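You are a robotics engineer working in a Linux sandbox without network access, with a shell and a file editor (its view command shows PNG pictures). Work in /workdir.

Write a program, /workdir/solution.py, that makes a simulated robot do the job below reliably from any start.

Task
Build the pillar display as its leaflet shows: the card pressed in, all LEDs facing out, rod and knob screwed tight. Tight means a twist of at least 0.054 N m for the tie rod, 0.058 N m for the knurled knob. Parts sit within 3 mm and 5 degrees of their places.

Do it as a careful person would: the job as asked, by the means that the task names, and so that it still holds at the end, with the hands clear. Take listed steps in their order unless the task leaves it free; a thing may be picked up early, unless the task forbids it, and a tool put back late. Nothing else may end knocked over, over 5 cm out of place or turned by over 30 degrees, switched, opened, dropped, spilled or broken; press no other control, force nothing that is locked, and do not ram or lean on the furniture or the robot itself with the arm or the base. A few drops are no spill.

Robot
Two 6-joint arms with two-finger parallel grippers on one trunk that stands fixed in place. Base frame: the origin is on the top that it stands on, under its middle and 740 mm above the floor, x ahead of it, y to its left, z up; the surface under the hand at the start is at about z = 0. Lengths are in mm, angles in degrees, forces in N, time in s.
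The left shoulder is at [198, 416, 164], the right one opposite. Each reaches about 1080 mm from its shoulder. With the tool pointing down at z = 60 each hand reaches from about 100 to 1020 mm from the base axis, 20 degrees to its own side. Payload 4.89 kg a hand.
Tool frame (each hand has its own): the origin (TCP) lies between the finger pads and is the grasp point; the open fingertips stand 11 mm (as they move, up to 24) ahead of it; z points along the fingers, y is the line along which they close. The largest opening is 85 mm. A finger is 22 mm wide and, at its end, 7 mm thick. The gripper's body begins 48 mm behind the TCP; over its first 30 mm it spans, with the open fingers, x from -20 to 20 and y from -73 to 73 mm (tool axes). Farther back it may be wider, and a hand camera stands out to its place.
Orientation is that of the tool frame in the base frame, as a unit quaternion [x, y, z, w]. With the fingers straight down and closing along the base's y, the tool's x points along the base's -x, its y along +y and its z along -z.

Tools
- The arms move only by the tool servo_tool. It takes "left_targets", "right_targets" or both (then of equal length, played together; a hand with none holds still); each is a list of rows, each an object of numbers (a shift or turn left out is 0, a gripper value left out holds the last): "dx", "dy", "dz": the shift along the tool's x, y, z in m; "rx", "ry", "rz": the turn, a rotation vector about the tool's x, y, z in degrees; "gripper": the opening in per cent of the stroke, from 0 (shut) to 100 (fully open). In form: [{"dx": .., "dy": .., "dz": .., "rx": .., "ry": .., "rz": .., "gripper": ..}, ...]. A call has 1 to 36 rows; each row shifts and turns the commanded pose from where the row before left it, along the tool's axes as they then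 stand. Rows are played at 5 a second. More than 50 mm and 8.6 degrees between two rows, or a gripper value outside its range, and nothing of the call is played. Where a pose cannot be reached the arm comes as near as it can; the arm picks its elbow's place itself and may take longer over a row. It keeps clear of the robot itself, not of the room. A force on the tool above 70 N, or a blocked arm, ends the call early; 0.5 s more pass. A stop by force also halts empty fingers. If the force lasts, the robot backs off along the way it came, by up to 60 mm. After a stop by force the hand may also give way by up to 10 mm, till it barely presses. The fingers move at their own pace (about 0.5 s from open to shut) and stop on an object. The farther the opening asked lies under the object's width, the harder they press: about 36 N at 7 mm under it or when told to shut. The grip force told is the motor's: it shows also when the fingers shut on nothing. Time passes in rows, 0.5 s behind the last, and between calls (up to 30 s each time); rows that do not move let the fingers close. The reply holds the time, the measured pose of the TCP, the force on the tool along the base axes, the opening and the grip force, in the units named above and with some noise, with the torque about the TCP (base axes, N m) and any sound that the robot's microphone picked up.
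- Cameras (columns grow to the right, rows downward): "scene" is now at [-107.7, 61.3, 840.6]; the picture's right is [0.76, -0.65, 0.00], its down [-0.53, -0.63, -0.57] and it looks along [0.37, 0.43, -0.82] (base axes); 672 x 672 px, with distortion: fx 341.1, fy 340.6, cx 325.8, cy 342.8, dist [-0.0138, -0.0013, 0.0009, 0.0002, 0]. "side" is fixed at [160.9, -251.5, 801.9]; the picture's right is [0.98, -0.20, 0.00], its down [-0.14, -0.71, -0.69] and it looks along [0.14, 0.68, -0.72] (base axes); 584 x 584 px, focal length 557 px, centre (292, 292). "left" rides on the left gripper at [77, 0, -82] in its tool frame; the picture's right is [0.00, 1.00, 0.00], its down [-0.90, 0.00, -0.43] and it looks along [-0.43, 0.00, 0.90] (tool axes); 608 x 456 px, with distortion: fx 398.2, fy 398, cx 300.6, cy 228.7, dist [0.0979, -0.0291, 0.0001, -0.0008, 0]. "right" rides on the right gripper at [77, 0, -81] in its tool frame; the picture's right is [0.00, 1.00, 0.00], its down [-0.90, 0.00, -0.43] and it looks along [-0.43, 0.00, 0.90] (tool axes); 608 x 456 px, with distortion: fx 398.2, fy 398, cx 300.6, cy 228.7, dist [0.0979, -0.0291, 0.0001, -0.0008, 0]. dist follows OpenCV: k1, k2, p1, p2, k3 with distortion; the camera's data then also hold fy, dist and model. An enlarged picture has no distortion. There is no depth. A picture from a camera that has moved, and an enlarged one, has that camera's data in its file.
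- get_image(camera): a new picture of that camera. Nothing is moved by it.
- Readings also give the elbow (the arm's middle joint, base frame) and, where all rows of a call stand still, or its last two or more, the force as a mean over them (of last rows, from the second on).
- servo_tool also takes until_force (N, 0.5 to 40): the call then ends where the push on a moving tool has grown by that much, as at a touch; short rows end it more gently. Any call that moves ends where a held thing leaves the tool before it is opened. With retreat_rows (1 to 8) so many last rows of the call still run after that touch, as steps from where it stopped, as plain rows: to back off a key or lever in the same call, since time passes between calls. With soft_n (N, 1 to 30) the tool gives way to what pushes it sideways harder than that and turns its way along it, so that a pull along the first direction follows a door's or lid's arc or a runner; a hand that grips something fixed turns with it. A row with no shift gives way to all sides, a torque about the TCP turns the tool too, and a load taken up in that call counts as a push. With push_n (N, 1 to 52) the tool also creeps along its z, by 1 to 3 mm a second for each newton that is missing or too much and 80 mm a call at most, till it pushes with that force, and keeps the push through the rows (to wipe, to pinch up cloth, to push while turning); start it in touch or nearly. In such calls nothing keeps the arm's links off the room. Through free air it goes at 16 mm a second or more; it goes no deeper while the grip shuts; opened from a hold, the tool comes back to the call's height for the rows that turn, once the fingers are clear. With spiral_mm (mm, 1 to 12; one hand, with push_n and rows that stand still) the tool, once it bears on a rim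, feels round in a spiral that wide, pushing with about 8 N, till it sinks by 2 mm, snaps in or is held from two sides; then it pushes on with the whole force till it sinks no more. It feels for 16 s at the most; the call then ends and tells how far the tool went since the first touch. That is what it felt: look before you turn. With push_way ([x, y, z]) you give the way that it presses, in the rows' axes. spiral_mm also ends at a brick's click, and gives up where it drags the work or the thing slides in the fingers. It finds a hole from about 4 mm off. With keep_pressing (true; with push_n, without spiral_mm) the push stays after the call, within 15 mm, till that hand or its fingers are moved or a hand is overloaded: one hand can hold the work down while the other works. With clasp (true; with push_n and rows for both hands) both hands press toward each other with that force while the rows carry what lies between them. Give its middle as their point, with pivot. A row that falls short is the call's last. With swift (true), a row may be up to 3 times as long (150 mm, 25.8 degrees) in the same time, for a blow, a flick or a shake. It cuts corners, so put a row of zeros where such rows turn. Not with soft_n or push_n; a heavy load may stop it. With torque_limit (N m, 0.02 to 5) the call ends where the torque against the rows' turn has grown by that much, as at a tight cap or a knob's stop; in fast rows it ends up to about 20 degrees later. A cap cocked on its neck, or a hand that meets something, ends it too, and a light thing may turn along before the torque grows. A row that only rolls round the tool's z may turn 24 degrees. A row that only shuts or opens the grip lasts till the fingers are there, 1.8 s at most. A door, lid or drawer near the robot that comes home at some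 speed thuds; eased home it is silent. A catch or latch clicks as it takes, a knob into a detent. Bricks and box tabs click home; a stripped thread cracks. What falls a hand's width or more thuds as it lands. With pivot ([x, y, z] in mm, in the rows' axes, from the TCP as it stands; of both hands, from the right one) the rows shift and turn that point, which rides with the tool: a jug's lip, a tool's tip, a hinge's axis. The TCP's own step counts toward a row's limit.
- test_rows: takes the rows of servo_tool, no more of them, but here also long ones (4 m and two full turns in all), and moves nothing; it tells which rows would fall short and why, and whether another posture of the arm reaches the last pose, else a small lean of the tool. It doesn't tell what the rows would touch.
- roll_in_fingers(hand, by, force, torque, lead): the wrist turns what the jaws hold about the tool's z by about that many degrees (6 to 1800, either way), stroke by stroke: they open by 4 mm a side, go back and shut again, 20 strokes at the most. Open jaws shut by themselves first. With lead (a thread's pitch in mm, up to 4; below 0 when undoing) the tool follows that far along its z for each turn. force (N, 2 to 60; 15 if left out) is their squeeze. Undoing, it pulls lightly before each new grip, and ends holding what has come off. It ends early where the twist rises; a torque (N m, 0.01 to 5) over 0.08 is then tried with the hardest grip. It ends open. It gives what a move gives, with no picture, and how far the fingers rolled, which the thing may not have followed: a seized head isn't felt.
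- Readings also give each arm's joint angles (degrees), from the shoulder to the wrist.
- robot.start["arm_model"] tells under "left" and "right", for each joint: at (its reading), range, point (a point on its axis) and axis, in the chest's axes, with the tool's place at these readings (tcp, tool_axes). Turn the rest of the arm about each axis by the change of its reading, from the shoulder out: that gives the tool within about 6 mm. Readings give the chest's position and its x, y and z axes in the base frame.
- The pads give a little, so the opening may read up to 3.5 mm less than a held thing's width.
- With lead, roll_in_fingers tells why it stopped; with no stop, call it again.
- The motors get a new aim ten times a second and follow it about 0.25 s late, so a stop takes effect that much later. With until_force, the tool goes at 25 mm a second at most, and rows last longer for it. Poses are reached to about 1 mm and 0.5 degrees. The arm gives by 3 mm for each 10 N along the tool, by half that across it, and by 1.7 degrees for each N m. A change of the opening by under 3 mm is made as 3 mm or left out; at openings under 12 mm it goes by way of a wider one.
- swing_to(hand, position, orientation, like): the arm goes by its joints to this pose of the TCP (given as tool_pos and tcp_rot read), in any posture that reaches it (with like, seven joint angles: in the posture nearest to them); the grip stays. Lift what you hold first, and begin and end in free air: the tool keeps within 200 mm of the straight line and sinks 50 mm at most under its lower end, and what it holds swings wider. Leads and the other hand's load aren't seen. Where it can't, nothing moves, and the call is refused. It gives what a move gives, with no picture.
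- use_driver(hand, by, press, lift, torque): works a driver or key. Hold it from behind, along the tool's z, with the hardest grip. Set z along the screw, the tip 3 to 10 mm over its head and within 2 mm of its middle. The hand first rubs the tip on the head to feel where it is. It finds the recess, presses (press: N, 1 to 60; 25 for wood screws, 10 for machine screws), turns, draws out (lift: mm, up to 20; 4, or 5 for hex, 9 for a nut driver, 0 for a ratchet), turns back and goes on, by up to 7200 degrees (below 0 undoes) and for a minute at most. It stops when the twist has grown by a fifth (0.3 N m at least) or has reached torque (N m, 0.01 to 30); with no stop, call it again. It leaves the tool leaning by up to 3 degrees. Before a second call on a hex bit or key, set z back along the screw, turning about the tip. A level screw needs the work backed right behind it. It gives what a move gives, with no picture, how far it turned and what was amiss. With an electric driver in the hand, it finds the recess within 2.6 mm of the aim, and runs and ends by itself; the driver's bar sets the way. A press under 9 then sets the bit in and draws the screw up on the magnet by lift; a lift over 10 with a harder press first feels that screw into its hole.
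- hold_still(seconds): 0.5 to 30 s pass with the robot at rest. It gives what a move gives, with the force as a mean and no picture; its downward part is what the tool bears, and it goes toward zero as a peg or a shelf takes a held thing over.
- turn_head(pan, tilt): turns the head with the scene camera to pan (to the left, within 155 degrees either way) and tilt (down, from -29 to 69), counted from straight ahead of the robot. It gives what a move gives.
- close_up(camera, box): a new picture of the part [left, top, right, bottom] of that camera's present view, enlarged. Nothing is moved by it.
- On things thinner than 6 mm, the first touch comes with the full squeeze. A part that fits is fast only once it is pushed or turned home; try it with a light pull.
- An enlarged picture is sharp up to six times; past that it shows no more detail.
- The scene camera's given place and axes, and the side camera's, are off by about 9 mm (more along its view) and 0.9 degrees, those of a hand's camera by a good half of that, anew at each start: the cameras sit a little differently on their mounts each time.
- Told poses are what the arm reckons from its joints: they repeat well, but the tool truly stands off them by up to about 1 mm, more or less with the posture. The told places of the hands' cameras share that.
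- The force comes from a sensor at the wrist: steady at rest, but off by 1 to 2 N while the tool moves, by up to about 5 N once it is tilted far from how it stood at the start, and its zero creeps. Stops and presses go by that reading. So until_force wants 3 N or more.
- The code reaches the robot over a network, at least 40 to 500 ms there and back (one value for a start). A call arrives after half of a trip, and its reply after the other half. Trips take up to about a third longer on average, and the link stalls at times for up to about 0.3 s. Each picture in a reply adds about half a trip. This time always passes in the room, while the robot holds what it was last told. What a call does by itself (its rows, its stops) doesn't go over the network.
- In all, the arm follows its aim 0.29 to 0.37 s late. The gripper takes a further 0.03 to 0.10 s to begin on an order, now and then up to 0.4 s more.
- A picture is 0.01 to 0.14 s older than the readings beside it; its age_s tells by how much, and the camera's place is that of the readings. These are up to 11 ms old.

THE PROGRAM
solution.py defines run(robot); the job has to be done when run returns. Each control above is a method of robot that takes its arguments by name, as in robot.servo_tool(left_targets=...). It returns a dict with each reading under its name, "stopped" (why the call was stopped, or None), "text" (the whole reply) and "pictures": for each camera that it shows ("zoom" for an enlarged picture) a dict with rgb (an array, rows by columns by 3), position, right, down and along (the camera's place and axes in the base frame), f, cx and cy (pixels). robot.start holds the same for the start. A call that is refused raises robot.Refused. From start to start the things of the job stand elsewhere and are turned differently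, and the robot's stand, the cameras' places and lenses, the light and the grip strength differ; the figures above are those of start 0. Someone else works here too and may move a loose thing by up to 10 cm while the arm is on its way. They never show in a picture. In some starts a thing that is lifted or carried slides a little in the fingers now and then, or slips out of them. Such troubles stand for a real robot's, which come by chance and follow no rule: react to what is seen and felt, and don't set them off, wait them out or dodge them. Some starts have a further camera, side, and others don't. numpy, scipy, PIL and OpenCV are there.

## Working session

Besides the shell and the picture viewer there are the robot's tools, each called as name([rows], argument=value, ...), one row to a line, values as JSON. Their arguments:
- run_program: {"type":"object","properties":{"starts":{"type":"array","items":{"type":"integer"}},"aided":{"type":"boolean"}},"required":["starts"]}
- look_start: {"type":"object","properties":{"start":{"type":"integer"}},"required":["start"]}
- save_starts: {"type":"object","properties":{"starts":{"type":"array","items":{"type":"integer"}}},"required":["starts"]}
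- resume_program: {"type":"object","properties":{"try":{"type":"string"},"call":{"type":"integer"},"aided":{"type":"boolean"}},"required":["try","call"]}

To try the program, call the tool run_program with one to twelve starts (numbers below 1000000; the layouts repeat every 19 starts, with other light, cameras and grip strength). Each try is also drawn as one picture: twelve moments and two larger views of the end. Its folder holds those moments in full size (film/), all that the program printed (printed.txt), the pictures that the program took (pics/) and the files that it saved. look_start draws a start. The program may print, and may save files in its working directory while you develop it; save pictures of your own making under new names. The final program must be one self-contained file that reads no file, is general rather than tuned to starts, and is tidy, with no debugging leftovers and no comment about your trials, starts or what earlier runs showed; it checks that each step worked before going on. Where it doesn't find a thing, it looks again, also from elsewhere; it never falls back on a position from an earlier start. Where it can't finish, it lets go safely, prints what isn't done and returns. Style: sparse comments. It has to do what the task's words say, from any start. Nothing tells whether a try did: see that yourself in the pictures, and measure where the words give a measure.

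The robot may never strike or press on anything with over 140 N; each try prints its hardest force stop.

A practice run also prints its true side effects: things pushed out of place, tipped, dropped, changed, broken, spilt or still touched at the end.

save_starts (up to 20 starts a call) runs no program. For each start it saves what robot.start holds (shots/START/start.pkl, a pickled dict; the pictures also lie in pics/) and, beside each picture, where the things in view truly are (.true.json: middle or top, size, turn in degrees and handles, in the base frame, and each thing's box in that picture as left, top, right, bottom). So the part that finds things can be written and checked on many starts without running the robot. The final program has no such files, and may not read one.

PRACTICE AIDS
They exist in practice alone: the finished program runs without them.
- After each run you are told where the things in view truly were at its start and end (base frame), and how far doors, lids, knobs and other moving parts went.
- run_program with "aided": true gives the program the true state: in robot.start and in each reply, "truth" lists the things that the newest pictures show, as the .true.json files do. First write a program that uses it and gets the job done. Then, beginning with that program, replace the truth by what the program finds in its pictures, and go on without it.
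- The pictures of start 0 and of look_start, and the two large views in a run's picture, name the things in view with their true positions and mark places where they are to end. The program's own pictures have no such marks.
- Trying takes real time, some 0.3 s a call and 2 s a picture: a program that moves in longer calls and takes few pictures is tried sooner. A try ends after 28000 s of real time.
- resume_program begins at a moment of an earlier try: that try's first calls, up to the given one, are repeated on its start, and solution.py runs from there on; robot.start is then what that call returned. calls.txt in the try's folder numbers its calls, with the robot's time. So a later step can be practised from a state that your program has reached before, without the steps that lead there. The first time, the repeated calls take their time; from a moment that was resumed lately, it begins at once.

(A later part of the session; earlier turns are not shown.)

```bash
cd /workdir; cat > summ.py <<'E'
import pickle, json, glob
for i in range(19):
    s=pickle.load(open(f'shots/{i}/start.pkl','rb'))
    print('=== ',i, s['left_tool_pos'], s['right_tool_pos'], s['head pan, tilt'], s['chest position'], list(s['pictures']), s['left_joint angles'], s['right_joint angles'])
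    print('  shoulders', s['arm_model']['left']['point'][0], s['arm_model']['right']['point'][0], 'cam', s['pictures']['scene']['position'], s['pictures']['scene']['rgb'].shape, s['pictures']['scene']['f'], s['pictures']['left']['rgb'].shape, s['pictures']['left']['f'])
    t=json.load(open(f'shots/{i}/pics/000_scene.true.json'))
    for th in t['things']:
        print('   ',th['name'],th['centre'],th['size'],th['yaw'],th['tilt'],th['foot_top_z'], {k:v for k,v in th.items() if k not in('name','centre','size','yaw','tilt','foot_top_z','box')} or '')
E
python3 summ.py | head -190
```

```text
===  0 [208.1, 915.3, 344.8] [473.3, 31.2, 316.4] [49.5, 55.3] [-0.0, -0.0, 163.9] ['scene', 'right', 'left', 'side'] [-88.4, 1.0, 0.0, 89.3, 90.3, 90.0, -88.4] [34.9, 14.4, 0.0, 78.0, 92.4, 90.0, 34.9]
  shoulders [60.0, 420.0, 0.0] [60.0, -420.0, 0.0] cam [-107.7   61.3  840.6] (672, 672, 3) 341.1 (456, 608, 3) 398.2
    pillar base [269.0, 458.0, 21.0] [130.0, 130.0, 42.0] 47.0 0 [0.0, 42.0] 
    corner post [273.0, 703.0, 75.0] [15.0, 15.0, 141.0] -74.0 0 [4.0, 145.0] 
    corner post [288.0, 650.0, 75.0] [15.0, 15.0, 141.0] -74.0 0 [4.0, 145.0] 
    corner post [335.0, 721.0, 75.0] [15.0, 15.0, 141.0] -74.0 0 [4.0, 145.0] 
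    corner post [350.0, 668.0, 75.0] [15.0, 15.0, 141.0] -74.0 0 [4.0, 145.0] 
    narrow led module [289.0, 300.0, 64.0] [67.0, 13.0, 120.0] -90.0 0 [4.0, 124.0] 
    narrow led module [343.0, 300.0, 64.0] [67.0, 13.0, 120.0] -90.0 0 [4.0, 124.0] 
    narrow led module [397.0, 300.0, 64.0] [67.0, 13.0, 120.0] -90.0 0 [4.0, 124.0] 
    narrow led module [451.0, 300.0, 64.0] [67.0, 13.0, 120.0] -90.0 0 [4.0, 124.0] 
    pillar cap [218.0, 150.0, 13.0] [99.0, 99.0, 26.0] -179.0 0 [0.0, 26.0] 
    player card [365.0, 615.0, 34.0] [40.0, 7.0, 59.0] -74.0 1 [4.0, 63.0] 
    tie rod [300.0, 598.0, 83.0] [12.0, 12.0, 157.0] -74.0 3 [4.0, 162.0] 
    knurled knob [321.0, 165.0, 9.0] [28.0, 28.0, 17.0] -33.0 0 [0.0, 17.0] 
    carrying handle [471.0, -70.0, 26.0] [104.0, 14.0, 42.0] -90.0 0 [5.0, 47.0] 
    side lock [409.0, -38.0, 16.0] [16.0, 54.0, 21.0] -90.0 0 [5.0, 26.0] 
    lock holder [435.0, -70.0, 7.0] [136.0, 116.0, 13.0] -90.0 0 [0.0, 13.0] 
===  1 [641.1, 89.9, 250.8] [550.4, -451.3, 350.3] [-1.6, 57.9] [-0.0, 0.0, 164.0] ['scene', 'right', 'left', 'side'] [18.0, 23.2, 0.0, 75.8, 99.1, 90.0, 18.0] [-19.5, -2.6, 0.0, 92.0, 89.4, 90.0, -19.5]
  shoulders [60.0, 420.0, 0.0] [60.0, -420.0, 0.0] cam [-84.3  -2.2 839.2] (672, 672, 3) 294.4 (456, 608, 3) 398.2
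    pillar base [257.0, -7.0, 21.0] [130.0, 130.0, 42.0] -76.0 0 [0.0, 42.0] 
    corner post [175.0, 256.0, 75.0] [15.0, 15.0, 141.0] -70.0 0 [4.0, 145.0] 
    corner post [194.0, 205.0, 75.0] [15.0, 15.0, 141.0] -70.0 0 [4.0, 145.0] 
    corner post [236.0, 278.0, 75.0] [15.0, 15.0, 141.0] -70.0 0 [4.0, 145.0] 
    corner post [254.0, 226.0, 75.0] [15.0, 15.0, 141.0] -70.0 0 [4.0, 145.0] 
    narrow led module [242.0, -229.0, 64.0] [67.0, 13.0, 120.0] -88.0 0 [4.0, 124.0] 
    narrow led module [296.0, -227.0, 64.0] [67.0, 13.0, 120.0] -88.0 0 [4.0, 124.0] 
    narrow led module [350.0, -225.0, 64.0] [67.0, 13.0, 120.0] -88.0 0 [4.0, 124.0] 
    narrow led module [404.0, -223.0, 64.0] [67.0, 13.0, 120.0] -88.0 0 [4.0, 124.0] 
    pillar cap [208.0, -375.0, 13.0] [99.0, 99.0, 26.0] -81.0 0 [0.0, 26.0] 
    player card [273.0, 174.0, 34.0] [40.0, 7.0, 59.0] -70.0 1 [4.0, 63.0] 
    tie rod [209.0, 154.0, 83.0] [12.0, 12.0, 157.0] -71.0 3 [4.0, 162.0] 
    knurled knob [120.0, -109.0, 9.0] [28.0, 28.0, 17.0] 37.0 0 [0.0, 17.0] 
    pillar leaflet [562.0, 93.0, 133.0] [420.0, 193.0, 265.0] -87.0 0 [0.0, 265.0] 
    carrying handle [421.0, -570.0, 26.0] [104.0, 14.0, 42.0] -90.0 0 [5.0, 47.0] 
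    side lock [359.0, -538.0, 16.0] [16.0, 54.0, 21.0] -90.0 0 [5.0, 26.0] 
===  2 [559.7, 41.3, 330.3] [527.6, -561.2, 283.2] [-8.0, 61.7] [-0.2, -0.0, 163.9] ['scene', 'right', 'left', 'side'] [24.8, 16.5, 0.0, 73.4, 89.9, 90.0, 24.8] [-32.7, -2.3, 0.0, 101.7, 99.4, 90.0, -32.7]
  shoulders [60.0, 420.0, 0.0] [60.0, -420.0, 0.0] cam [-90.   -9.8 834.3] (672, 672, 3) 289.2 (456, 608, 3) 398.2
    pillar base [356.0, -71.0, 21.0] [130.0, 130.0, 42.0] 153.0 0 [0.0, 42.0] 
    corner post [326.0, 226.0, 75.0] [15.0, 15.0, 141.0] -102.0 0 [4.0, 145.0] 
    corner post [315.0, 172.0, 75.0] [15.0, 15.0, 141.0] -102.0 0 [4.0, 145.0] 
    corner post [389.0, 212.0, 75.0] [15.0, 15.0, 141.0] -102.0 0 [4.0, 145.0] 
    corner post [378.0, 158.0, 75.0] [15.0, 15.0, 141.0] -102.0 0 [4.0, 145.0] 
    narrow led module [310.0, -230.0, 64.0] [67.0, 13.0, 120.0] -99.0 0 [4.0, 124.0] 
    narrow led module [363.0, -239.0, 64.0] [67.0, 13.0, 120.0] -99.0 0 [4.0, 124.0] 
    narrow led module [416.0, -248.0, 64.0] [67.0, 13.0, 120.0] -99.0 0 [4.0, 124.0] 
    narrow led module [470.0, -256.0, 64.0] [67.0, 13.0, 120.0] -99.0 0 [4.0, 124.0] 
    pillar cap [489.0, -412.0, 13.0] [99.0, 99.0, 26.0] 26.0 0 [0.0, 26.0] 
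    player card [367.0, 105.0, 34.0] [40.0, 7.0, 59.0] -102.0 1 [4.0, 63.0] 
    tie rod [301.0, 120.0, 83.0] [12.0, 12.0, 157.0] -102.0 3 [4.0, 162.0] 
    knurled knob [169.0, -167.0, 9.0] [28.0, 28.0, 17.0] -170.0 0 [0.0, 17.0] 
    carrying handle [471.0, -620.0, 26.0] [104.0, 14.0, 42.0] -90.0 0 [5.0, 47.0] 
    pillar leaflet [627.0, -54.0, 133.0] [420.0, 193.0, 265.0] -90.0 0 [0.0, 265.0] 
    side lock [409.0, -588.0, 16.0] [16.0, 54.0, 21.0] -90.0 0 [5.0, 26.0] 
===  3 [613.8, 460.6, 296.7] [465.9, -91.8, 349.2] [15.2, 61.8] [0.1, -0.1, 164.0] ['scene', 'right', 'left', 'side'] [-18.1, 6.7, 0.0, 90.3, 97.1, 90.1, -18.1] [24.1, 1.7, 0.0, 88.0, 89.7, 90.0, 24.1]
  shoulders [60.0, 420.0, 0.0] [60.0, -420.0, 0.0] cam [-91.8  18.6 834.2] (672, 672, 3) 301.2 (456, 608, 3) 398.2
    pillar base [235.0, 230.0, 21.0] [130.0, 130.0, 42.0] 69.0 0 [0.0, 42.0] 
    corner post [395.0, 384.0, 75.0] [15.0, 15.0, 141.0] -92.0 0 [4.0, 145.0] 
    corner post [393.0, 329.0, 75.0] [15.0, 15.0, 141.0] -92.0 0 [4.0, 145.0] 
    corner post [458.0, 382.0, 75.0] [15.0, 15.0, 141.0] -92.0 0 [4.0, 145.0] 
    corner post [457.0, 327.0, 75.0] [15.0, 15.0, 141.0] -92.0 0 [4.0, 145.0] 
    narrow led module [299.0, -5.0, 64.0] [67.0, 13.0, 120.0] -84.0 0 [4.0, 124.0] 
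    narrow led module [353.0, 1.0, 64.0] [67.0, 13.0, 120.0] -84.0 0 [4.0, 124.0] 
    narrow led module [407.0, 7.0, 64.0] [67.0, 13.0, 120.0] -84.0 0 [4.0, 124.0] 
    narrow led module [461.0, 12.0, 64.0] [67.0, 13.0, 120.0] -84.0 0 [4.0, 124.0] 
    pillar cap [157.0, -116.0, 13.0] [99.0, 99.0, 26.0] 13.0 0 [0.0, 26.0] 
    player card [456.0, 272.0, 34.0] [40.0, 7.0, 59.0] -92.0 1 [4.0, 63.0] 
    tie rod [388.0, 276.0, 83.0] [12.0, 12.0, 157.0] -92.0 3 [4.0, 162.0] 
    knurled knob [361.0, -285.0, 9.0] [28.0, 28.0, 17.0] 105.0 0 [0.0, 17.0] 
    module holder [380.0, 4.0, 14.0] [100.0, 210.0, 28.0] -84.0 0 [0.0, 28.0] 
    post holder [425.0, 328.0, 14.0] [160.0, 110.0, 28.0] -92.0 0 [0.0, 28.0] 
    pillar leaflet [611.0, 151.0, 133.0] [420.0, 193.0, 265.0] -89.0 0 [0.0, 265.0] 
===  4 [526.9, 192.2, 351.3] [601.6, -187.3, 336.8] [0.6, 66.2] [0.0, -0.0, 164.1] ['scene', 'right', 'left', 'side'] [11.1, 1.3, 0.0, 88.0, 89.3, 90.0, 11.0] [10.1, 11.1, 0.0, 79.2, 90.3, 89.9, 10.2]
  shoulders [60.0, 420.0, 0.0] [60.0, -420.0, 0.0] cam [-9.560e+01  7.000e-01  8.291e+02] (672, 672, 3) 293.9 (456, 608, 3) 398.2
    pillar base [349.0, 54.0, 21.0] [130.0, 130.0, 42.0] -154.0 0 [0.0, 42.0] 
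    corner post [224.0, 328.0, 75.0] [15.0, 15.0, 141.0] -91.0 0 [4.0, 145.0] 
    corner post [223.0, 273.0, 75.0] [15.0, 15.0, 141.0] -91.0 0 [4.0, 145.0] 
    corner post [288.0, 327.0, 75.0] [15.0, 15.0, 141.0] -91.0 0 [4.0, 145.0] 
    corner post [287.0, 272.0, 75.0] [15.0, 15.0, 141.0] -91.0 0 [4.0, 145.0] 
    narrow led module [237.0, -103.0, 64.0] [67.0, 13.0, 120.0] -92.0 0 [4.0, 124.0] 
    narrow led module [291.0, -105.0, 64.0] [67.0, 13.0, 120.0] -92.0 0 [4.0, 124.0] 
    narrow led module [345.0, -107.0, 64.0] [67.0, 13.0, 120.0] -92.0 0 [4.0, 124.0] 
    narrow led module [399.0, -108.0, 64.0] [67.0, 13.0, 120.0] -92.0 0 [4.0, 124.0] 
    pillar cap [135.0, -257.0, 13.0] [99.0, 99.0, 26.0] 144.0 0 [0.0, 26.0] 
    player card [286.0, 217.0, 34.0] [40.0, 7.0, 59.0] -91.0 1 [4.0, 63.0] 
    tie rod [219.0, 220.0, 83.0] [12.0, 12.0, 157.0] -91.0 3 [4.0, 162.0] 
    knurled knob [178.0, -4.0, 9.0] [28.0, 28.0, 17.0] -139.0 0 [0.0, 17.0] 
    pillar leaflet [570.0, 154.0, 133.0] [420.0, 193.0, 265.0] -88.0 0 [0.0, 265.0] 
    module holder [318.0, -106.0, 14.0] [100.0, 210.0, 28.0] -92.0 0 [0.0, 28.0] 
    post holder [255.0, 273.0, 14.0] [160.0, 110.0, 28.0] -91.0 0 [0.0, 28.0] 
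===  5 [561.1, 3.4, 314.5] [463.6, -449.2, 343.4] [-12.9, 50.7] [0.1, -0.2, 164.0] ['scene', 'right', 'left', 'side'] [27.9, 20.0, 0.0, 71.0, 91.0, 90.0, 27.9] [-23.5, -15.0, 0.0, 103.4, 88.4, 90.0, -23.5]
  shoulders [60.0, 420.0, 0.0] [60.0, -420.0, 0.0] cam [-77.7 -18.8 849.3] (672, 672, 3) 291.9 (456, 608, 3) 398.2
    pillar base [338.0, -77.0, 21.0] [130.0, 130.0, 42.0] 38.0 0 [0.0, 42.0] 
    corner post [351.0, 220.0, 75.0] [15.0, 15.0, 141.0] -102.0 0 [4.0, 145.0] 
    corner post [340.0, 166.0, 75.0] [15.0, 15.0, 141.0] -102.0 0 [4.0, 145.0] 
    corner post [414.0, 206.0, 75.0] [15.0, 15.0, 141.0] -102.0 0 [4.0, 145.0] 
    corner post [402.0, 153.0, 75.0] [15.0, 15.0, 141.0] -102.0 0 [4.0, 145.0] 
    narrow led module [289.0, -250.0, 64.0] [67.0, 13.0, 120.0] -90.0 0 [4.0, 124.0] 
    narrow led module [343.0, -250.0, 64.0] [67.0, 13.0, 120.0] -90.0 0 [4.0, 124.0] 
    narrow led module [397.0, -251.0, 64.0] [67.0, 13.0, 120.0] -90.0 0 [4.0, 124.0] 
    narrow led module [451.0, -251.0, 64.0] [67.0, 13.0, 120.0] -90.0 0 [4.0, 124.0] 
    pillar cap [207.0, -405.0, 13.0] [99.0, 99.0, 26.0] -78.0 0 [0.0, 26.0] 
    player card [391.0, 99.0, 34.0] [40.0, 7.0, 59.0] -102.0 1 [4.0, 63.0] 
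    tie rod [325.0, 115.0, 83.0] [12.0, 12.0, 157.0] -102.0 3 [4.0, 162.0] 
    knurled knob [444.0, -373.0, 9.0] [28.0, 28.0, 17.0] 128.0 0 [0.0, 17.0] 
    pillar leaflet [620.0, -38.0, 133.0] [420.0, 193.0, 265.0] -92.0 0 [0.0, 265.0] 
    carrying handle [471.0, -620.0, 26.0] [104.0, 14.0, 42.0] -90.0 0 [5.0, 47.0] 
    side lock [409.0, -588.0, 16.0] [16.0, 54.0, 21.0] -90.0 0 [5.0, 26.0] 
===  6 [427.6, 486.3, 292.6] [473.7, 24.4, 282.5] [40.8, 61.1] [0.0, 0.2, 163.9] ['scene', 'right', 'left', 'side'] [-31.3, -19.6, 0.0, 114.0, 94.4, 90.0, -31.2] [34.3, 14.1, 0.0, 83.5, 97.7, 90.0, 34.2]
  shoulders [60.0, 420.0, 0.0] [60.0, -420.0, 0.0] cam [-105.8   46.7  835.1] (672, 672, 3) 302.8 (456, 608, 3) 398.2
    pillar base [347.0, 459.0, 21.0] [130.0, 130.0, 42.0] -54.0 0 [0.0, 42.0] 
    corner post [354.0, 747.0, 75.0] [15.0, 15.0, 141.0] -115.0 0 [4.0, 145.0] 
    corner post [331.0, 697.0, 75.0] [15.0, 15.0, 141.0] -115.0 0 [4.0, 145.0] 
    corner post [412.0, 720.0, 75.0] [15.0, 15.0, 141.0] -115.0 0 [4.0, 145.0] 
    corner post [389.0, 670.0, 75.0] [15.0, 15.0, 141.0] -115.0 0 [4.0, 145.0] 
    narrow led module [243.0, 287.0, 64.0] [67.0, 13.0, 120.0] -92.0 0 [4.0, 124.0] 
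    narrow led module [297.0, 285.0, 64.0] [67.0, 13.0, 120.0] -92.0 0 [4.0, 124.0] 
    narrow led module [351.0, 283.0, 64.0] [67.0, 13.0, 120.0] -92.0 0 [4.0, 124.0] 
    narrow led module [405.0, 280.0, 64.0] [67.0, 13.0, 120.0] -92.0 0 [4.0, 124.0] 
    pillar cap [362.0, 136.0, 13.0] [99.0, 99.0, 26.0] 34.0 0 [0.0, 26.0] 
    player card [366.0, 620.0, 34.0] [40.0, 7.0, 59.0] -115.0 1 [4.0, 63.0] 
    tie rod [306.0, 650.0, 83.0] [12.0, 12.0, 157.0] -115.0 3 [4.0, 162.0] 
    knurled knob [562.0, 204.0, 9.0] [28.0, 28.0, 17.0] 6.0 0 [0.0, 17.0] 
    carrying handle [471.0, -70.0, 26.0] [104.0, 14.0, 42.0] -90.0 0 [5.0, 47.0] 
    side lock [409.0, -38.0, 16.0] [16.0, 54.0, 21.0] -90.0 0 [5.0, 26.0] 
    pillar leaflet [618.0, 461.0, 133.0] [420.0, 193.0, 265.0] -88.0 0 [0.0, 265.0] 
===  7 [474.1, 10.2, 274.9] [470.4, -422.6, 342.5] [-6.7, 66.2] [0.1, 0.1, 164.1] ['scene', 'right', 'left', 'side'] [31.4, 10.9, 0.0, 88.5, 99.4, 90.0, 31.4] [-19.3, -14.0, 0.0, 102.8, 88.6, 90.1, -19.4]
  shoulders [60.0, 420.0, 0.0] [60.0, -420.0, 0.0] cam [-96.1  -7.6 829.1] (672, 672, 3) 305.3 (456, 608, 3) 398.2
    pillar base [418.0, -95.0, 21.0] [130.0, 130.0, 42.0] 78.0 0 [0.0, 42.0] 
    corner post [290.0, 220.0, 75.0] [15.0, 15.0, 141.0] -76.0 0 [4.0, 145.0] 
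    corner post [303.0, 167.0, 75.0] [15.0, 15.0, 141.0] -76.0 0 [4.0, 145.0] 
    corner post [352.0, 236.0, 75.0] [15.0, 15.0, 141.0] -76.0 0 [4.0, 145.0] 
    corner post [365.0, 182.0, 75.0] [15.0, 15.0, 141.0] -76.0 0 [4.0, 145.0] 
    narrow led module [219.0, -266.0, 64.0] [67.0, 13.0, 120.0] -82.0 0 [4.0, 124.0] 
    narrow led module [273.0, -258.0, 64.0] [67.0, 13.0, 120.0] -82.0 0 [4.0, 124.0] 
    narrow led module [326.0, -250.0, 64.0] [67.0, 13.0, 120.0] -82.0 0 [4.0, 124.0] 
    narrow led module [380.0, -242.0, 64.0] [67.0, 13.0, 120.0] -82.0 0 [4.0, 124.0] 
    pillar cap [261.0, -435.0, 13.0] [99.0, 99.0, 26.0] 17.0 0 [0.0, 26.0] 
    player card [379.0, 129.0, 34.0] [40.0, 7.0, 59.0] -76.0 1 [4.0, 63.0] 
    tie rod [313.0, 115.0, 83.0] [12.0, 12.0, 157.0] -76.0 3 [4.0, 162.0] 
    knurled knob [181.0, -73.0, 9.0] [28.0, 28.0, 17.0] 85.0 0 [0.0, 17.0] 
    pillar leaflet [620.0, -73.0, 133.0] [420.0, 193.0, 265.0] -90.0 0 [0.0, 265.0] 
    post holder [334.0, 175.0, 14.0] [160.0, 110.0, 28.0] -76.0 0 [0.0, 28.0] 
    carrying handle [471.0, -620.0, 26.0] [104.0, 14.0, 42.0] -90.0 0 [5.0, 47.0] 
===  8 [437.3, 478.9, 351.2] [474.7, 6.5, 276.4] [45.7, 46.9] [-0.2, -0.1, 163.9] ['scene', 'right', 'left', 'side'] [-29.4, -18.4, 0.0, 104.6, 86.3, 90.0, -29.5] [32.8, 12.6, 0.0, 86.3, 98.9, 90.0, 32.8]
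  shoulders [60.0, 420.0, 0.0] [60.0, -420.0, 0.0] cam [-98.2  63.3 855.1] (672, 672, 3) 352.0 (456, 608, 3) 398.2
    pillar base [234.0, 650.0, 21.0] [130.0, 130.0, 42.0] 174.0 0 [0.0, 42.0] 
    corner post [346.0, 814.0, 75.0] [15.0, 15.0, 141.0] -86.0 0 [4.0, 145.0] 
    corner post [350.0, 759.0, 75.0] [15.0, 15.0, 141.0] -86.0 0 [4.0, 145.0] 
    corner post [410.0, 818.0, 75.0] [15.0, 15.0, 141.0] -86.0 0 [4.0, 145.0] 
    corner post [413.0, 763.0, 75.0] [15.0, 15.0, 141.0] -86.0 0 [4.0, 145.0] 
    narrow led module [231.0, 393.0, 64.0] [67.0, 13.0, 120.0] -78.0 0 [4.0, 124.0] 
    narrow led module [284.0, 404.0, 64.0] [67.0, 13.0, 120.0] -78.0 0 [4.0, 124.0] 
    narrow led module [337.0, 415.0, 64.0] [67.0, 13.0, 120.0] -78.0 0 [4.0, 124.0] 
    narrow led module [390.0, 426.0, 64.0] [67.0, 13.0, 120.0] -78.0 0 [4.0, 124.0] 
    pillar cap [376.0, 207.0, 13.0] [99.0, 99.0, 26.0] -122.0 0 [0.0, 26.0] 
    player card [418.0, 709.0, 34.0] [40.0, 7.0, 59.0] -86.0 1 [4.0, 63.0] 
    tie rod [350.0, 706.0, 83.0] [12.0, 12.0, 157.0] -86.0 3 [4.0, 162.0] 
    knurled knob [509.0, 434.0, 9.0] [28.0, 28.0, 17.0] 6.0 0 [0.0, 17.0] 
    carrying handle [471.0, 30.0, 26.0] [104.0, 14.0, 42.0] -90.0 0 [5.0, 47.0] 
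    side lock [409.0, -2.0, 16.0] [16.0, 54.0, 21.0] -90.0 0 [5.0, 26.0] 
    side lock [409.0, 62.0, 16.0] [16.0, 54.0, 21.0] -90.0 0 [5.0, 26.0] 
===  9 [597.3, 484.0, 254.1] [553.5, -86.4, 353.1] [13.7, 65.0] [0.0, 0.1, 163.9] ['scene', 'right', 'left', 'side'] [-21.2, 5.7, 0.0, 97.7, 103.5, 89.9, -21.2] [21.1, 12.0, 0.0, 75.7, 87.7, 90.0, 20.9]
  shoulders [60.0, 420.0, 0.0] [60.0, -420.0, 0.0] cam [-95.8  15.6 830.4] (672, 672, 3) 321.4 (456, 608, 3) 398.2
    pillar base [384.0, 127.0, 21.0] [130.0, 130.0, 42.0] 53.0 0 [0.0, 42.0] 
    corner post [345.0, 440.0, 75.0] [15.0, 15.0, 141.0] -106.0 0 [4.0, 145.0] 
    corner post [330.0, 387.0, 75.0] [15.0, 15.0, 141.0] -106.0 0 [4.0, 145.0] 
    corner post [407.0, 423.0, 75.0] [15.0, 15.0, 141.0] -106.0 0 [4.0, 145.0] 
    corner post [392.0, 370.0, 75.0] [15.0, 15.0, 141.0] -106.0 0 [4.0, 145.0] 
    narrow led module [322.0, -73.0, 64.0] [67.0, 13.0, 120.0] -92.0 0 [4.0, 124.0] 
    narrow led module [376.0, -75.0, 64.0] [67.0, 13.0, 120.0] -92.0 0 [4.0, 124.0] 
    narrow led module [430.0, -77.0, 64.0] [67.0, 13.0, 120.0] -92.0 0 [4.0, 124.0] 
    narrow led module [484.0, -78.0, 64.0] [67.0, 13.0, 120.0] -92.0 0 [4.0, 124.0] 
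    pillar cap [213.0, -157.0, 13.0] [99.0, 99.0, 26.0] -178.0 0 [0.0, 26.0] 
    player card [377.0, 317.0, 34.0] [40.0, 7.0, 59.0] -106.0 1 [4.0, 63.0] 
    tie rod [312.0, 337.0, 83.0] [12.0, 12.0, 157.0] -106.0 3 [4.0, 162.0] 
    knurled knob [217.0, 0.0, 9.0] [28.0, 28.0, 17.0] -54.0 0 [0.0, 17.0] 
    post holder [361.0, 379.0, 14.0] [160.0, 110.0, 28.0] -106.0 0 [0.0, 28.0] 
    pillar leaflet [624.0, 140.0, 133.0] [420.0, 193.0, 265.0] -90.0 0 [0.0, 265.0] 
    module holder [403.0, -76.0, 14.0] [100.0, 210.0, 28.0] -92.0 0 [0.0, 28.0] 
===  10 [261.3, 397.0, 248.1] [384.9, 55.7, 330.6] [38.0, 53.9] [-0.0, 0.1, 164.0] ['scene', 'right', 'left', 'side'] [-34.9, -52.0, 0.0, 132.5, 80.6, 90.0, -35.0] [42.2, 9.3, 0.0, 82.3, 91.6, 89.9, 42.3]
  shoulders [60.0, 420.0, 0.0] [60.0, -420.0, 0.0] cam [-96.3  49.8 844.7] (672, 672, 3) 298.3 (456, 608, 3) 398.2
    pillar base [300.0, 470.0, 21.0] [130.0, 130.0, 42.0] -92.0 0 [0.0, 42.0] 
    corner post [280.0, 762.0, 75.0] [15.0, 15.0, 141.0] -91.0 0 [4.0, 145.0] 
    corner post [279.0, 707.0, 75.0] [15.0, 15.0, 141.0] -91.0 0 [4.0, 145.0] 
    corner post [344.0, 761.0, 75.0] [15.0, 15.0, 141.0] -91.0 0 [4.0, 145.0] 
    corner post [343.0, 706.0, 75.0] [15.0, 15.0, 141.0] -91.0 0 [4.0, 145.0] 
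    narrow led module [237.0, 284.0, 64.0] [67.0, 13.0, 120.0] -94.0 0 [4.0, 124.0] 
    narrow led module [291.0, 280.0, 64.0] [67.0, 13.0, 120.0] -94.0 0 [4.0, 124.0] 
    narrow led module [345.0, 277.0, 64.0] [67.0, 13.0, 120.0] -94.0 0 [4.0, 124.0] 
```

```bash
cd /workdir; python3 -c "
from PIL import Image
import numpy as np
for k,rng in enumerate([range(0,9),range(9,19)]):
    ims=[Image.open(f'shots/{i}/pics/000_scene.png').resize((500,500)) for i in rng]
    W=Image.new('RGB',(2000,1500))
    for j,im in enumerate(ims): W.paste(im,((j%4)*500,(j//4)*500))
    W.save(f'/tmp/m{k}.png')
"
```

```text
(no output)
```

View /tmp/m0.png

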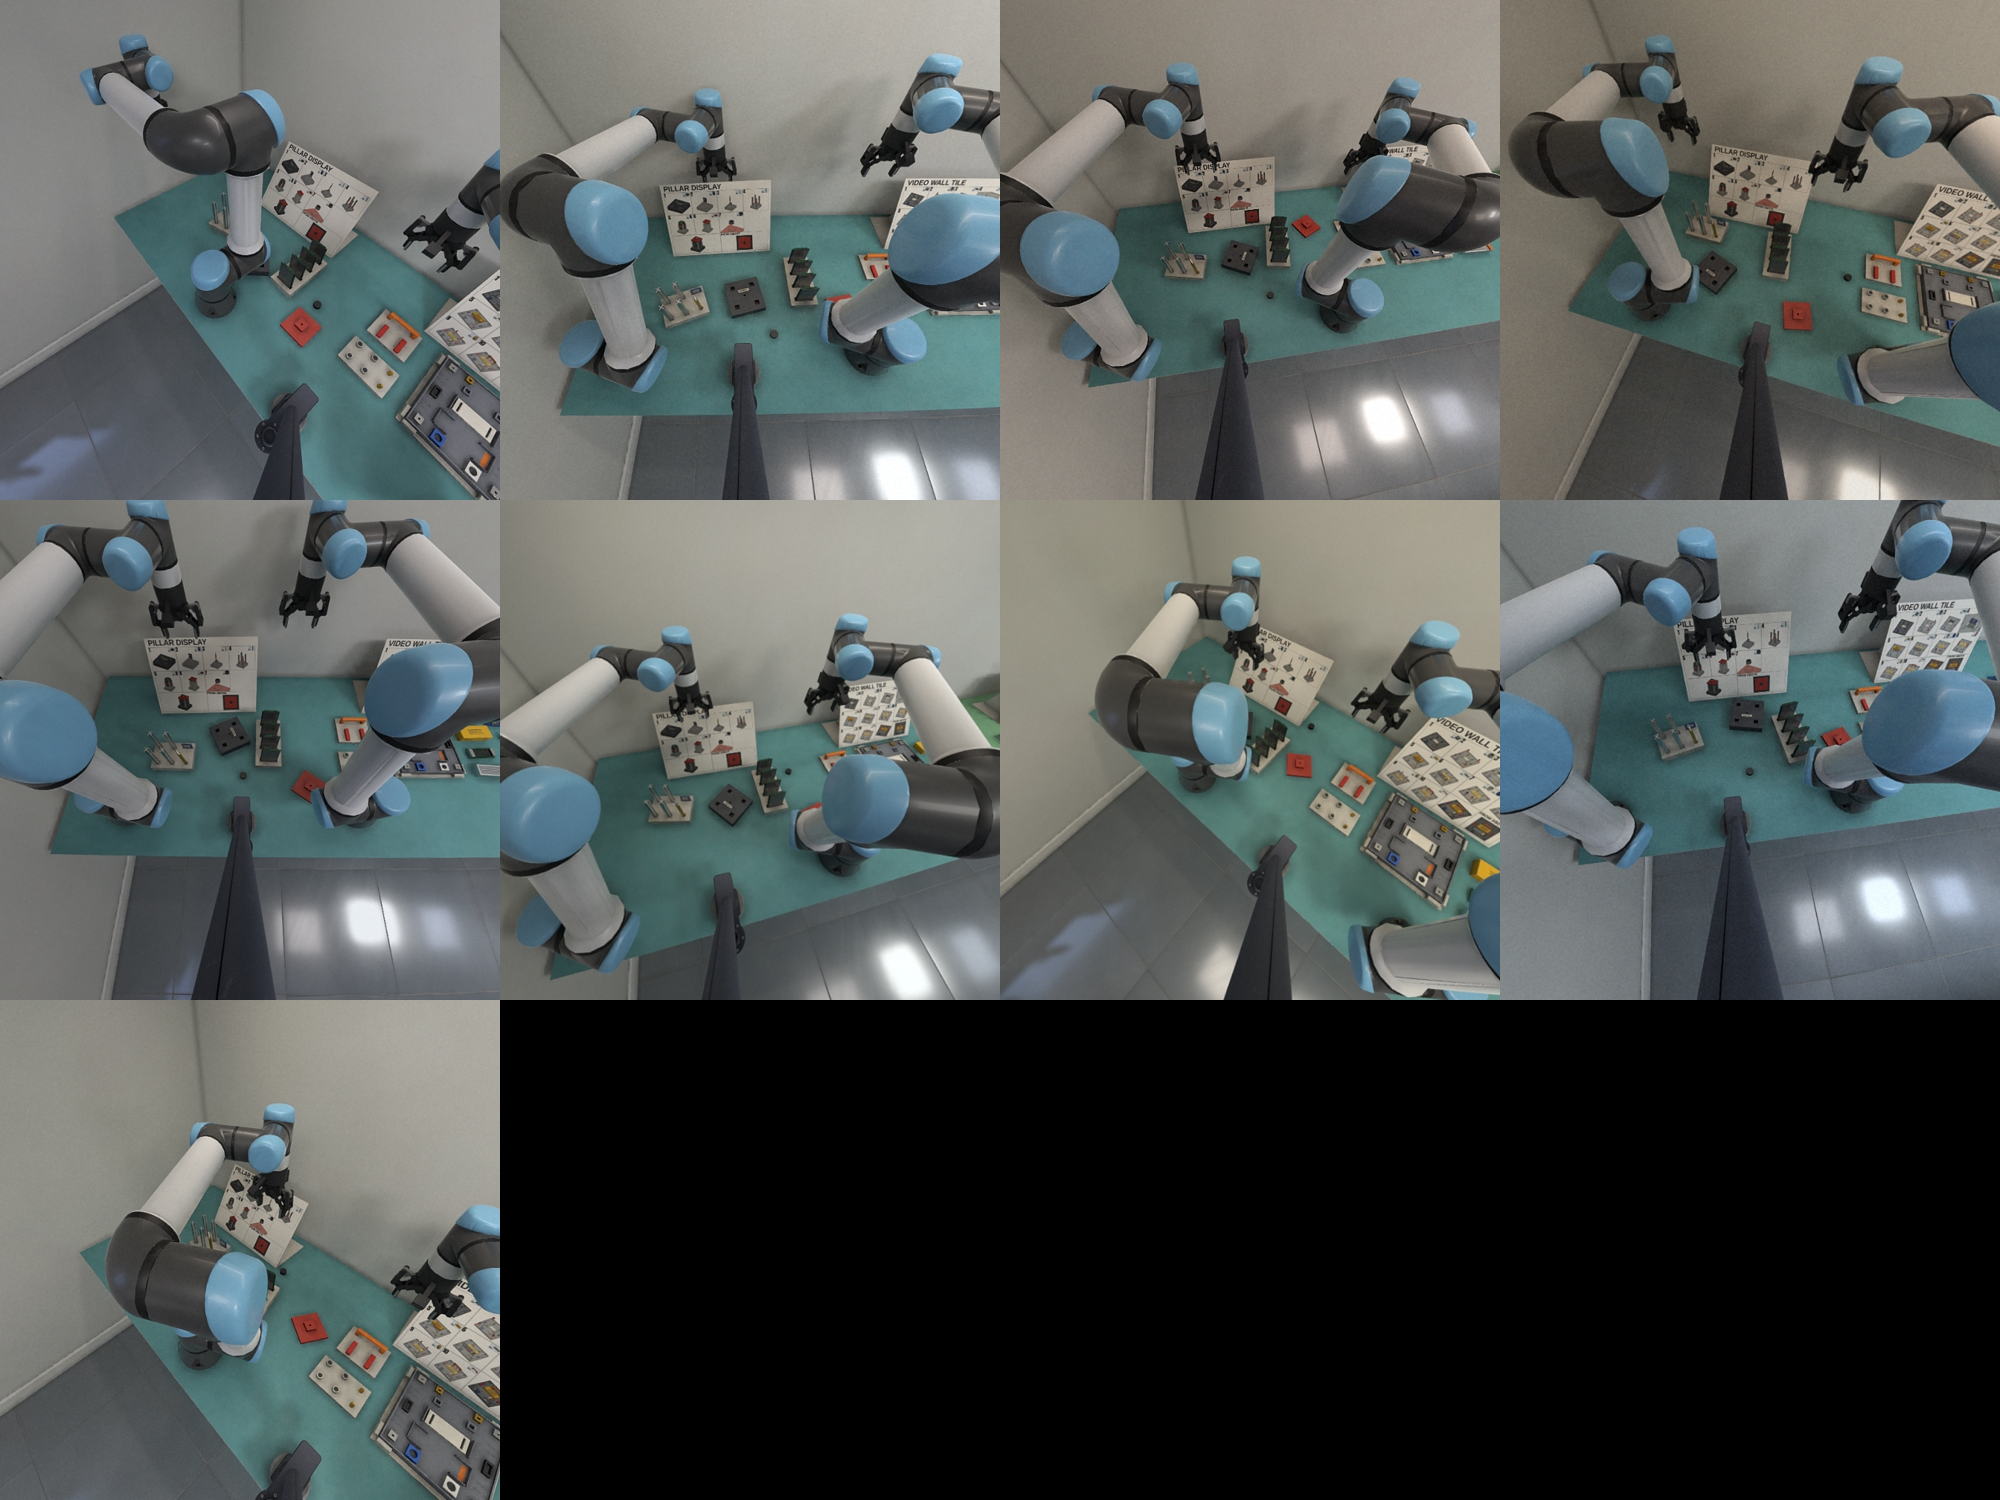

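```bash
cd /workdir; cat > summ2.py <<'E'
import pickle, json, glob, numpy as np
for i in range(19):
    s=pickle.load(open(f'shots/{i}/start.pkl','rb'))
    t=json.load(open(f'shots/{i}/pics/000_scene.true.json'))['things']
    def g(n):
        a=[x for x in t if x['name']==n]
        if not a: return None
        return tuple(int(v) for v in np.mean([x['centre'][:2] for x in a],0))+(int(a[0]['yaw']),)
    print(i,len(s['pictures']),'base',g('pillar base'),'post',g('corner post'),'mod',g('narrow led module'),'cap',g('pillar cap'),'knob',g('knurled knob')[:2],'leaf',g('pillar leaflet'), sorted(set(tuple(x['size']) for x in t if x['name'] in('pillar base','corner post','narrow led module','pillar cap','tie rod','player card')))!=[(12.0, 12.0, 157.0), (15.0, 15.0, 141.0), (40.0, 7.0, 59.0), (67.0, 13.0, 120.0), (99.0, 99.0, 26.0), (130.0, 130.0, 42.0)], set(x['name'] for x in t)-{'pillar base','corner post','narrow led module','pillar cap','tie rod','player card','knurled knob','pillar leaflet','module holder','post holder','carrying handle','side lock','lock holder'} or '')
E
python3 summ2.py
```

```text
0 4 base (269, 458, 47) post (311, 685, -74) mod (370, 300, -90) cap (218, 150, -179) knob (321, 165) leaf None False 
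1 4 base (257, -7, -76) post (214, 241, -70) mod (323, -226, -88) cap (208, -375, -81) knob (120, -109) leaf (562, 93, -87) False 
2 4 base (356, -71, 153) post (352, 192, -102) mod (389, -243, -99) cap (489, -412, 26) knob (169, -167) leaf (627, -54, -90) False 
3 4 base (235, 230, 69) post (425, 355, -92) mod (380, 3, -84) cap (157, -116, 13) knob (361, -285) leaf (611, 151, -89) False 
4 4 base (349, 54, -154) post (255, 300, -91) mod (318, -105, -92) cap (135, -257, 144) knob (178, -4) leaf (570, 154, -88) False 
5 4 base (338, -77, 38) post (376, 186, -102) mod (370, -250, -90) cap (207, -405, -78) knob (444, -373) leaf (620, -38, -92) False 
6 4 base (347, 459, -54) post (371, 708, -115) mod (324, 283, -92) cap (362, 136, 34) knob (562, 204) leaf (618, 461, -88) False 
7 4 base (418, -95, 78) post (327, 201, -76) mod (299, -254, -82) cap (261, -435, 17) knob (181, -73) leaf (620, -73, -90) False 
8 4 base (234, 650, 174) post (379, 788, -86) mod (310, 409, -78) cap (376, 207, -122) knob (509, 434) leaf None False 
9 4 base (384, 127, 53) post (368, 405, -106) mod (403, -75, -92) cap (213, -157, -178) knob (217, 0) leaf (624, 140, -90) False 
10 4 base (300, 470, -92) post (311, 734, -91) mod (318, 278, -94) cap (343, 129, -83) knob (416, 445) leaf None False {'magnet foot'}
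11 4 base (299, 527, 90) post (321, 722, -93) mod (312, 370, -98) cap (97, 219, -119) knob (405, 491) leaf (575, 575, -90) False 
12 4 base (404, 484, 161) post (356, 716, -85) mod (336, 299, -94) cap (558, 236, -104) knob (227, 392) leaf (625, 555, -90) False {'magnet foot'}
13 4 base (210, 121, -27) post (427, 277, -89) mod (384, -69, -87) cap (197, -219, -175) knob (454, 117) leaf (622, 137, -91) False 
14 4 base (218, 65, -93) post (234, 299, -77) mod (205, -110, -64) cap (174, -307, 175) knob (364, -294) leaf (475, 24, -97) False 
15 4 base (246, 572, -99) post (405, 684, -72) mod (285, 382, -76) cap (408, 227, -96) knob (471, 500) leaf None False {'magnet foot'}
16 4 base (252, -52, 79) post (314, 159, -130) mod (285, -225, -104) cap (414, -379, -179) knob (371, -75) leaf (536, 0, -89) False 
17 4 base (229, 222, -39) post (448, 279, -101) mod (281, 45, -84) cap (449, -213, -63) knob (234, -83) leaf (624, 140, -90) False 
18 4 base (390, 468, 73) post (445, 708, -106) mod (334, 297, -93) cap (374, 116, 78) knob (222, 97) leaf (624, 490, -90) False {'magnet foot'}
```

```bash
cd /workdir; cat > solution.py <<'E'
import numpy as np, pickle
from scipy.spatial.transform import Rotation as Rot
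from PIL import Image

def run(robot):
    n=[0]
    def save(r,cam,name):
        p=r['pictures'][cam]
        Image.fromarray(p['rgb']).save(f'{name}.png')
    r=robot.close_up(camera='scene',box=[190,175,360,295]); print(r['text']); print({k:(v if k!='rgb' else v.shape) for k,v in r['pictures']['zoom'].items()}, list(r['pictures']))
    r=robot.close_up(camera='scene',box=[190,175,275,235])
    r=robot.close_up(camera='scene',box=[270,175,355,235])
    r=robot.close_up(camera='scene',box=[190,230,275,290])
    r=robot.close_up(camera='scene',box=[270,230,355,290])
    r=robot.swing_to(hand='left',position=[400,150,330],orientation=list((Rot.from_quat([0,1,0,0])*Rot.from_euler('y',-20,degrees=True)).as_quat()))
    print(r['text'], list(r['pictures']))
    r=robot.get_image(camera='left'); print(r['text'])
    r=robot.servo_tool(left_targets=[{'dz':0.01}]); print(r); 
E
```

```text
(no output)
```

run_program(starts=[4])

```text
start 4: the program ran to its end; ended at 5 s after 8 calls; force stops 0; side effects: none; picture: runs/002_start4/film.png
truly, at the start (base frame, mm): pillar base middle [349.0, 54.0, 21.0], turned -154.0 degrees; corner post middle [224.0, 328.0, 75.0], turned -91.0 degrees; corner post middle [223.0, 273.0, 75.0], turned -91.0 degrees; corner post middle [288.0, 327.0, 75.0], turned -91.0 degrees; corner post middle [287.0, 272.0, 75.0], turned -91.0 degrees; narrow led module middle [237.0, -103.0, 64.0], turned -92.0 degrees; narrow led module middle [291.0, -105.0, 64.0], turned -92.0 degrees; narrow led module middle [345.0, -107.0, 64.0], turned -92.0 degrees; narrow led module middle [399.0, -108.0, 64.0], turned -92.0 degrees; pillar cap middle [135.0, -257.0, 13.0], turned 144.0 degrees; player card middle [286.0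, 217.0, 34.0], turned -91.0 degrees; tie rod middle [219.0, 220.0, 83.0], turned -91.0 degrees; knurled knob middle [178.0, -4.0, 9.0], turned -139.0 degrees; pillar leaflet middle [570.0, 154.0, 133.0], turned -88.0 degrees; module holder middle [318.0, -106.0, 14.0], turned -92.0 degrees; post holder middle [255.0, 273.0, 14.0], turned -91.0 degrees
truly, at the end (base frame, mm): pillar base middle [349.0, 54.0, 21.0], turned -154.0 degrees; corner post middle [224.0, 328.0, 75.0], turned -91.0 degrees; corner post middle [223.0, 273.0, 75.0], turned -91.0 degrees; corner post middle [288.0, 327.0, 75.0], turned -91.0 degrees; corner post middle [287.0, 272.0, 75.0], turned -91.0 degrees; narrow led module middle [237.0, -103.0, 64.0], turned -92.0 degrees; narrow led module middle [291.0, -105.0, 64.0], turned -92.0 degrees; narrow led module middle [345.0, -107.0, 64.0], turned -92.0 degrees; narrow led module middle [399.0, -108.0, 64.0], turned -92.0 degrees; pillar cap middle [135.0, -257.0, 13.0], turned 144.0 degrees; player card middle [286.0, 217.0, 34.0], turned -91.0 degrees; tie rod middle [219.0, 220.0, 83.0], turned -91.0 degrees; knurled knob middle [178.0, -4.0, 9.0], turned -139.0 degrees; pillar leaflet middle [570.0, 154.0, 133.0], turned -88.0 degrees; post holder middle [255.0, 273.0, 14.0], turned -91.0 degrees; module holder middle [318.0, -106.0, 14.0], turned -92.0 degrees
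me_s: 3.2
left_tool_pos: [400.1, 150.1, 330.3]
left_tcp_rot: [-0.001, 0.985, -0.001, 0.175]
left_wrist_force: [0.1, -0.7, 0.2]
left_wrist_torque: [0.07, 0.05, 0.06]
left_gripper_width: 85.2
left_grasp_force: 0.1
left_joint angles: [25.3, -18.9, 0.0, 114.8, 114.3, 98.4, 24.0]
left_elbow: [-67.1, 471.8, 565.9]
right_tool_pos: [601.3, -186.9, 336.8]
right_tcp_rot: [0.001, 1.0, 0.001, 0.0]
right_wrist_force: [-0.1, 0.1, 0.2]
right_wrist_torque: [-0.03, -0.02, 0.0]
right_gripper_width: 85.2
right_grasp_force: 0.1
right_joint angles: [10.1, 11.1, 0.0, 79.2, 90.3, 89.9, 10.2]
right_elbow: [139.2, -398.9, 581.1]
chest position: [-0.1, -0.0, 164.1]
chest axes: [[1.0, 0.0001, 0.0], [-0.0001, 1.0, 0.0], [0.0, 0.0, 1.0]]
head pan, tilt: [0.6, 66.2] []
taken
{'stopped': None, 'text': "time_s: 4.6\nleft_tool_pos: [403.6, 150.2, 320.3]\nleft_tcp_rot: [-0.001, 0.985, -0.001, 0.173]\nleft_wrist_force: [-0.3, -1.0, 0.8]\nleft_wrist_torque: [0.11, 0.01, 0.07]\nleft_gripper_width: 85.2\nleft_grasp_force: 0.0\nleft_joint angles: [25.0, -18.2, 0.0, 115.7, 115.7, 98.2, 23.7]\nleft_elbow: [-64.0, 469.9, 567.9]\nright_tool_pos: [601.4, -187.1, 336.7]\nright_tcp_rot: [0.002, 1.0, 0.001, 0.0]\nright_wrist_force: [-0.1, 0.1, 0.0]\nright_wrist_torque: [-0.04, -0.01, -0.01]\nright_gripper_width: 85.2\nright_grasp_force: 0.2\nright_joint angles: [10.1, 11.1, 0.0, 79.2, 90.4, 89.9, 10.2]\nright_elbow: [139.2, -398.9, 581.1]\nleft joints allow a turn about the tool's z of: [190.0, -150.0]\nchest position: [0.0, -0.0, 164.1]\nchest axes: [[1.0, 0.0, 0.0], [0.0, 1.0, 0.0], [0.0, 0.0, 1.0]]\nhead pan, tilt: [0.6, 66.2]", 'time_s': 4.6, 'left_tool_pos': [403.6, 150.2, 320.3], 'left_tcp_rot': [-0.001, 0.985, -0.001, 0.173], 'left_wrist_force': [-0.3, -1.0, 0.8], 'left_wrist_torque': [0.11, 0.01, 0.07], 'left_gripper_width':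 85.2, 'left_grasp_force': 0.0, 'left_joint angles': [25.0, -18.2, 0.0, 115.7, 115.7, 98.2, 23.7], 'left_elbow': [-64.0, 469.9, 567.9], 'right_tool_pos': [601.4, -187.1, 336.7], 'right_tcp_rot': [0.002, 1.0, 0.001, 0.0], 'right_wrist_force': [-0.1, 0.1, 0.0], 'right_wrist_torque': [-0.04, -0.01, -0.01], 'right_gripper_width': 85.2, 'right_grasp_force': 0.2, 'right_joint angles': [10.1, 11.1, 0.0, 79.2, 90.4, 89.9, 10.2], 'right_elbow': [139.2, -398.9, 581.1], "left joints allow a turn about the tool's z of": [190.0, -150.0], 'chest position': [0.0, -0.0, 164.1], 'chest axes': [[1.0, 0.0, 0.0], [0.0, 1.0, 0.0], [0.0, 0.0, 1.0]], 'head pan, tilt': [0.6, 66.2], 'pictures': {}}
```

```bash
cd /workdir; ls -R runs/002_start4 | head -50; cat runs/002_start4/calls.txt; head -8 runs/002_start4/printed.txt; python3 -c "
from PIL import Image
import glob
for f in sorted(glob.glob('runs/002_start4/pics/*.png')): print(f, Image.open(f).size)"
```

```text
runs/002_start4:
calls.txt
film
film.png
pics
printed.txt
solution.py

runs/002_start4/film:
00_0s.png
01_0s.png
02_0s.png
03_0s.png
04_0s.png
05_0s.png
06_5s.png
07_5s.png
08_5s.png
09_5s.png
10_5s.png
11_5s.png

runs/002_start4/pics:
000_left.json
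000_left.png
000_right.json
000_right.png
000_scene.json
000_scene.png
000_side.json
000_side.png
001_zoom.json
001_zoom.png
002_zoom.json
002_zoom.png
003_zoom.json
003_zoom.png
004_zoom.json
004_zoom.png
005_zoom.json
005_zoom.png
007_left.json
007_left.png
1 0.1 s close_up
2 0.5 s close_up
3 0.8 s close_up
4 1.2 s close_up
5 1.6 s close_up
6 3.2 s swing_to
7 3.5 s get_image
8 4.6 s servo_tool
3.92 times; it has an f, cx and cy of its own
{'position': array([-9.560e+01,  6.000e-01,  8.291e+02]), 'right': array([ 0.0099, -1.    ,  0.    ]), 'down': array([-0.9146, -0.009 , -0.4042]), 'along': array([ 0.4041,  0.004 , -0.9147]), 'f': 1151.7, 'cx': 537.3, 'cy': 762.5, 'age_s': 0.095, 'rgb': (672, 672, 3)} ['zoom']
time_s: 3.2
left_tool_pos: [400.1, 150.1, 330.3]
left_tcp_rot: [-0.001, 0.985, -0.001, 0.175]
left_wrist_force: [0.1, -0.7, 0.2]
left_wrist_torque: [0.07, 0.05, 0.06]
left_gripper_width: 85.2
runs/002_start4/pics/000_left.png (608, 456)
runs/002_start4/pics/000_right.png (608, 456)
runs/002_start4/pics/000_scene.png (672, 672)
runs/002_start4/pics/000_side.png (584, 584)
runs/002_start4/pics/001_zoom.png (672, 672)
runs/002_start4/pics/002_zoom.png (672, 672)
runs/002_start4/pics/003_zoom.png (672, 672)
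runs/002_start4/pics/004_zoom.png (672, 672)
runs/002_start4/pics/005_zoom.png (672, 672)
runs/002_start4/pics/007_left.png (608, 456)
```

View /workdir/runs/002_start4/pics/001_zoom.png

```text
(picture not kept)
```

View /workdir/runs/002_start4/pics/007_left.png

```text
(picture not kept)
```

```bash
cd /workdir; mkdir -p dev; cat > dev/base0.py <<'E'
import numpy as np, pickle, math
from scipy.spatial.transform import Rotation as Rot
from PIL import Image

def down(yaw, pitch=0.0):
    return Rot.from_euler('z', yaw, degrees=True) * Rot.from_quat([0, 1, 0, 0]) * Rot.from_euler('y', pitch, degrees=True)

CAM=np.array([77.,0,-82]); ALONG=np.array([-0.43,0,0.903])
class Dev:
    def __init__(s, robot):
        s.r=robot; s.last=robot.start
    def pose(s,h):
        return np.array(s.last[h+'_tool_pos']), Rot.from_quat(s.last[h+'_tcp_rot'])
    def go(s,h,p,R,**kw):
        p0,R0=s.pose(h); p=np.array(p,float)
        rv=(R0.inv()*R).as_rotvec()
        n=max(1,int(math.ceil(max(np.linalg.norm(p-p0)/45,np.degrees(np.linalg.norm(rv))/8))))
        rows=[];Rc=R0
        for i in range(n):
            d=Rc.inv().apply((p-p0)/n)/1000; w=np.degrees(rv/n)
            rows.append(dict(dx=d[0],dy=d[1],dz=d[2],rx=w[0],ry=w[1],rz=w[2]))
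            Rc=Rc*Rot.from_rotvec(rv/n)
        s.last=s.r.servo_tool(**{h+'_targets':rows},**kw)
        if s.last['stopped']: print('STOP',s.last['stopped'])
        return s.last
    def view(s,h,target,dist,yaw,pitch):
        R=down(yaw,pitch)
        p=np.array(target)-R.apply(CAM+ALONG*dist)
        s.go(h,p,R); print(p, s.last[h+'_tool_pos'])
    def zoom(s,h,c,w):
        return s.r.close_up(camera=h,box=[c[0]-w/2,c[1]-w*3/8,c[0]+w/2,c[1]+w*3/8])
E
cat dev/base0.py > solution.py; cat >> solution.py <<'E'
def run(robot):
    d=Dev(robot)
    d.go('left',[380,150,340],down(0,-22))
    r=robot.get_image(camera='left')
    for box in ([290,240,560,400],[40,240,310,400],[290,60,560,270],[60,60,330,270]):
        robot.close_up(camera='left',box=box)
    d.view('left',[349,54,42],330,0,25.5)
    robot.get_image(camera='left'); d.zoom('left',(300,228),240); d.zoom('left',(300,228),110)
    d.view('left',[255,273,80],300,0,25.5)
    robot.get_image(camera='left'); d.zoom('left',(300,228),240)
    d.view('left',[255,273,80],330,0,-20)
    robot.get_image(camera='left'); d.zoom('left',(300,228),260)
E
```

```text
(no output)
```

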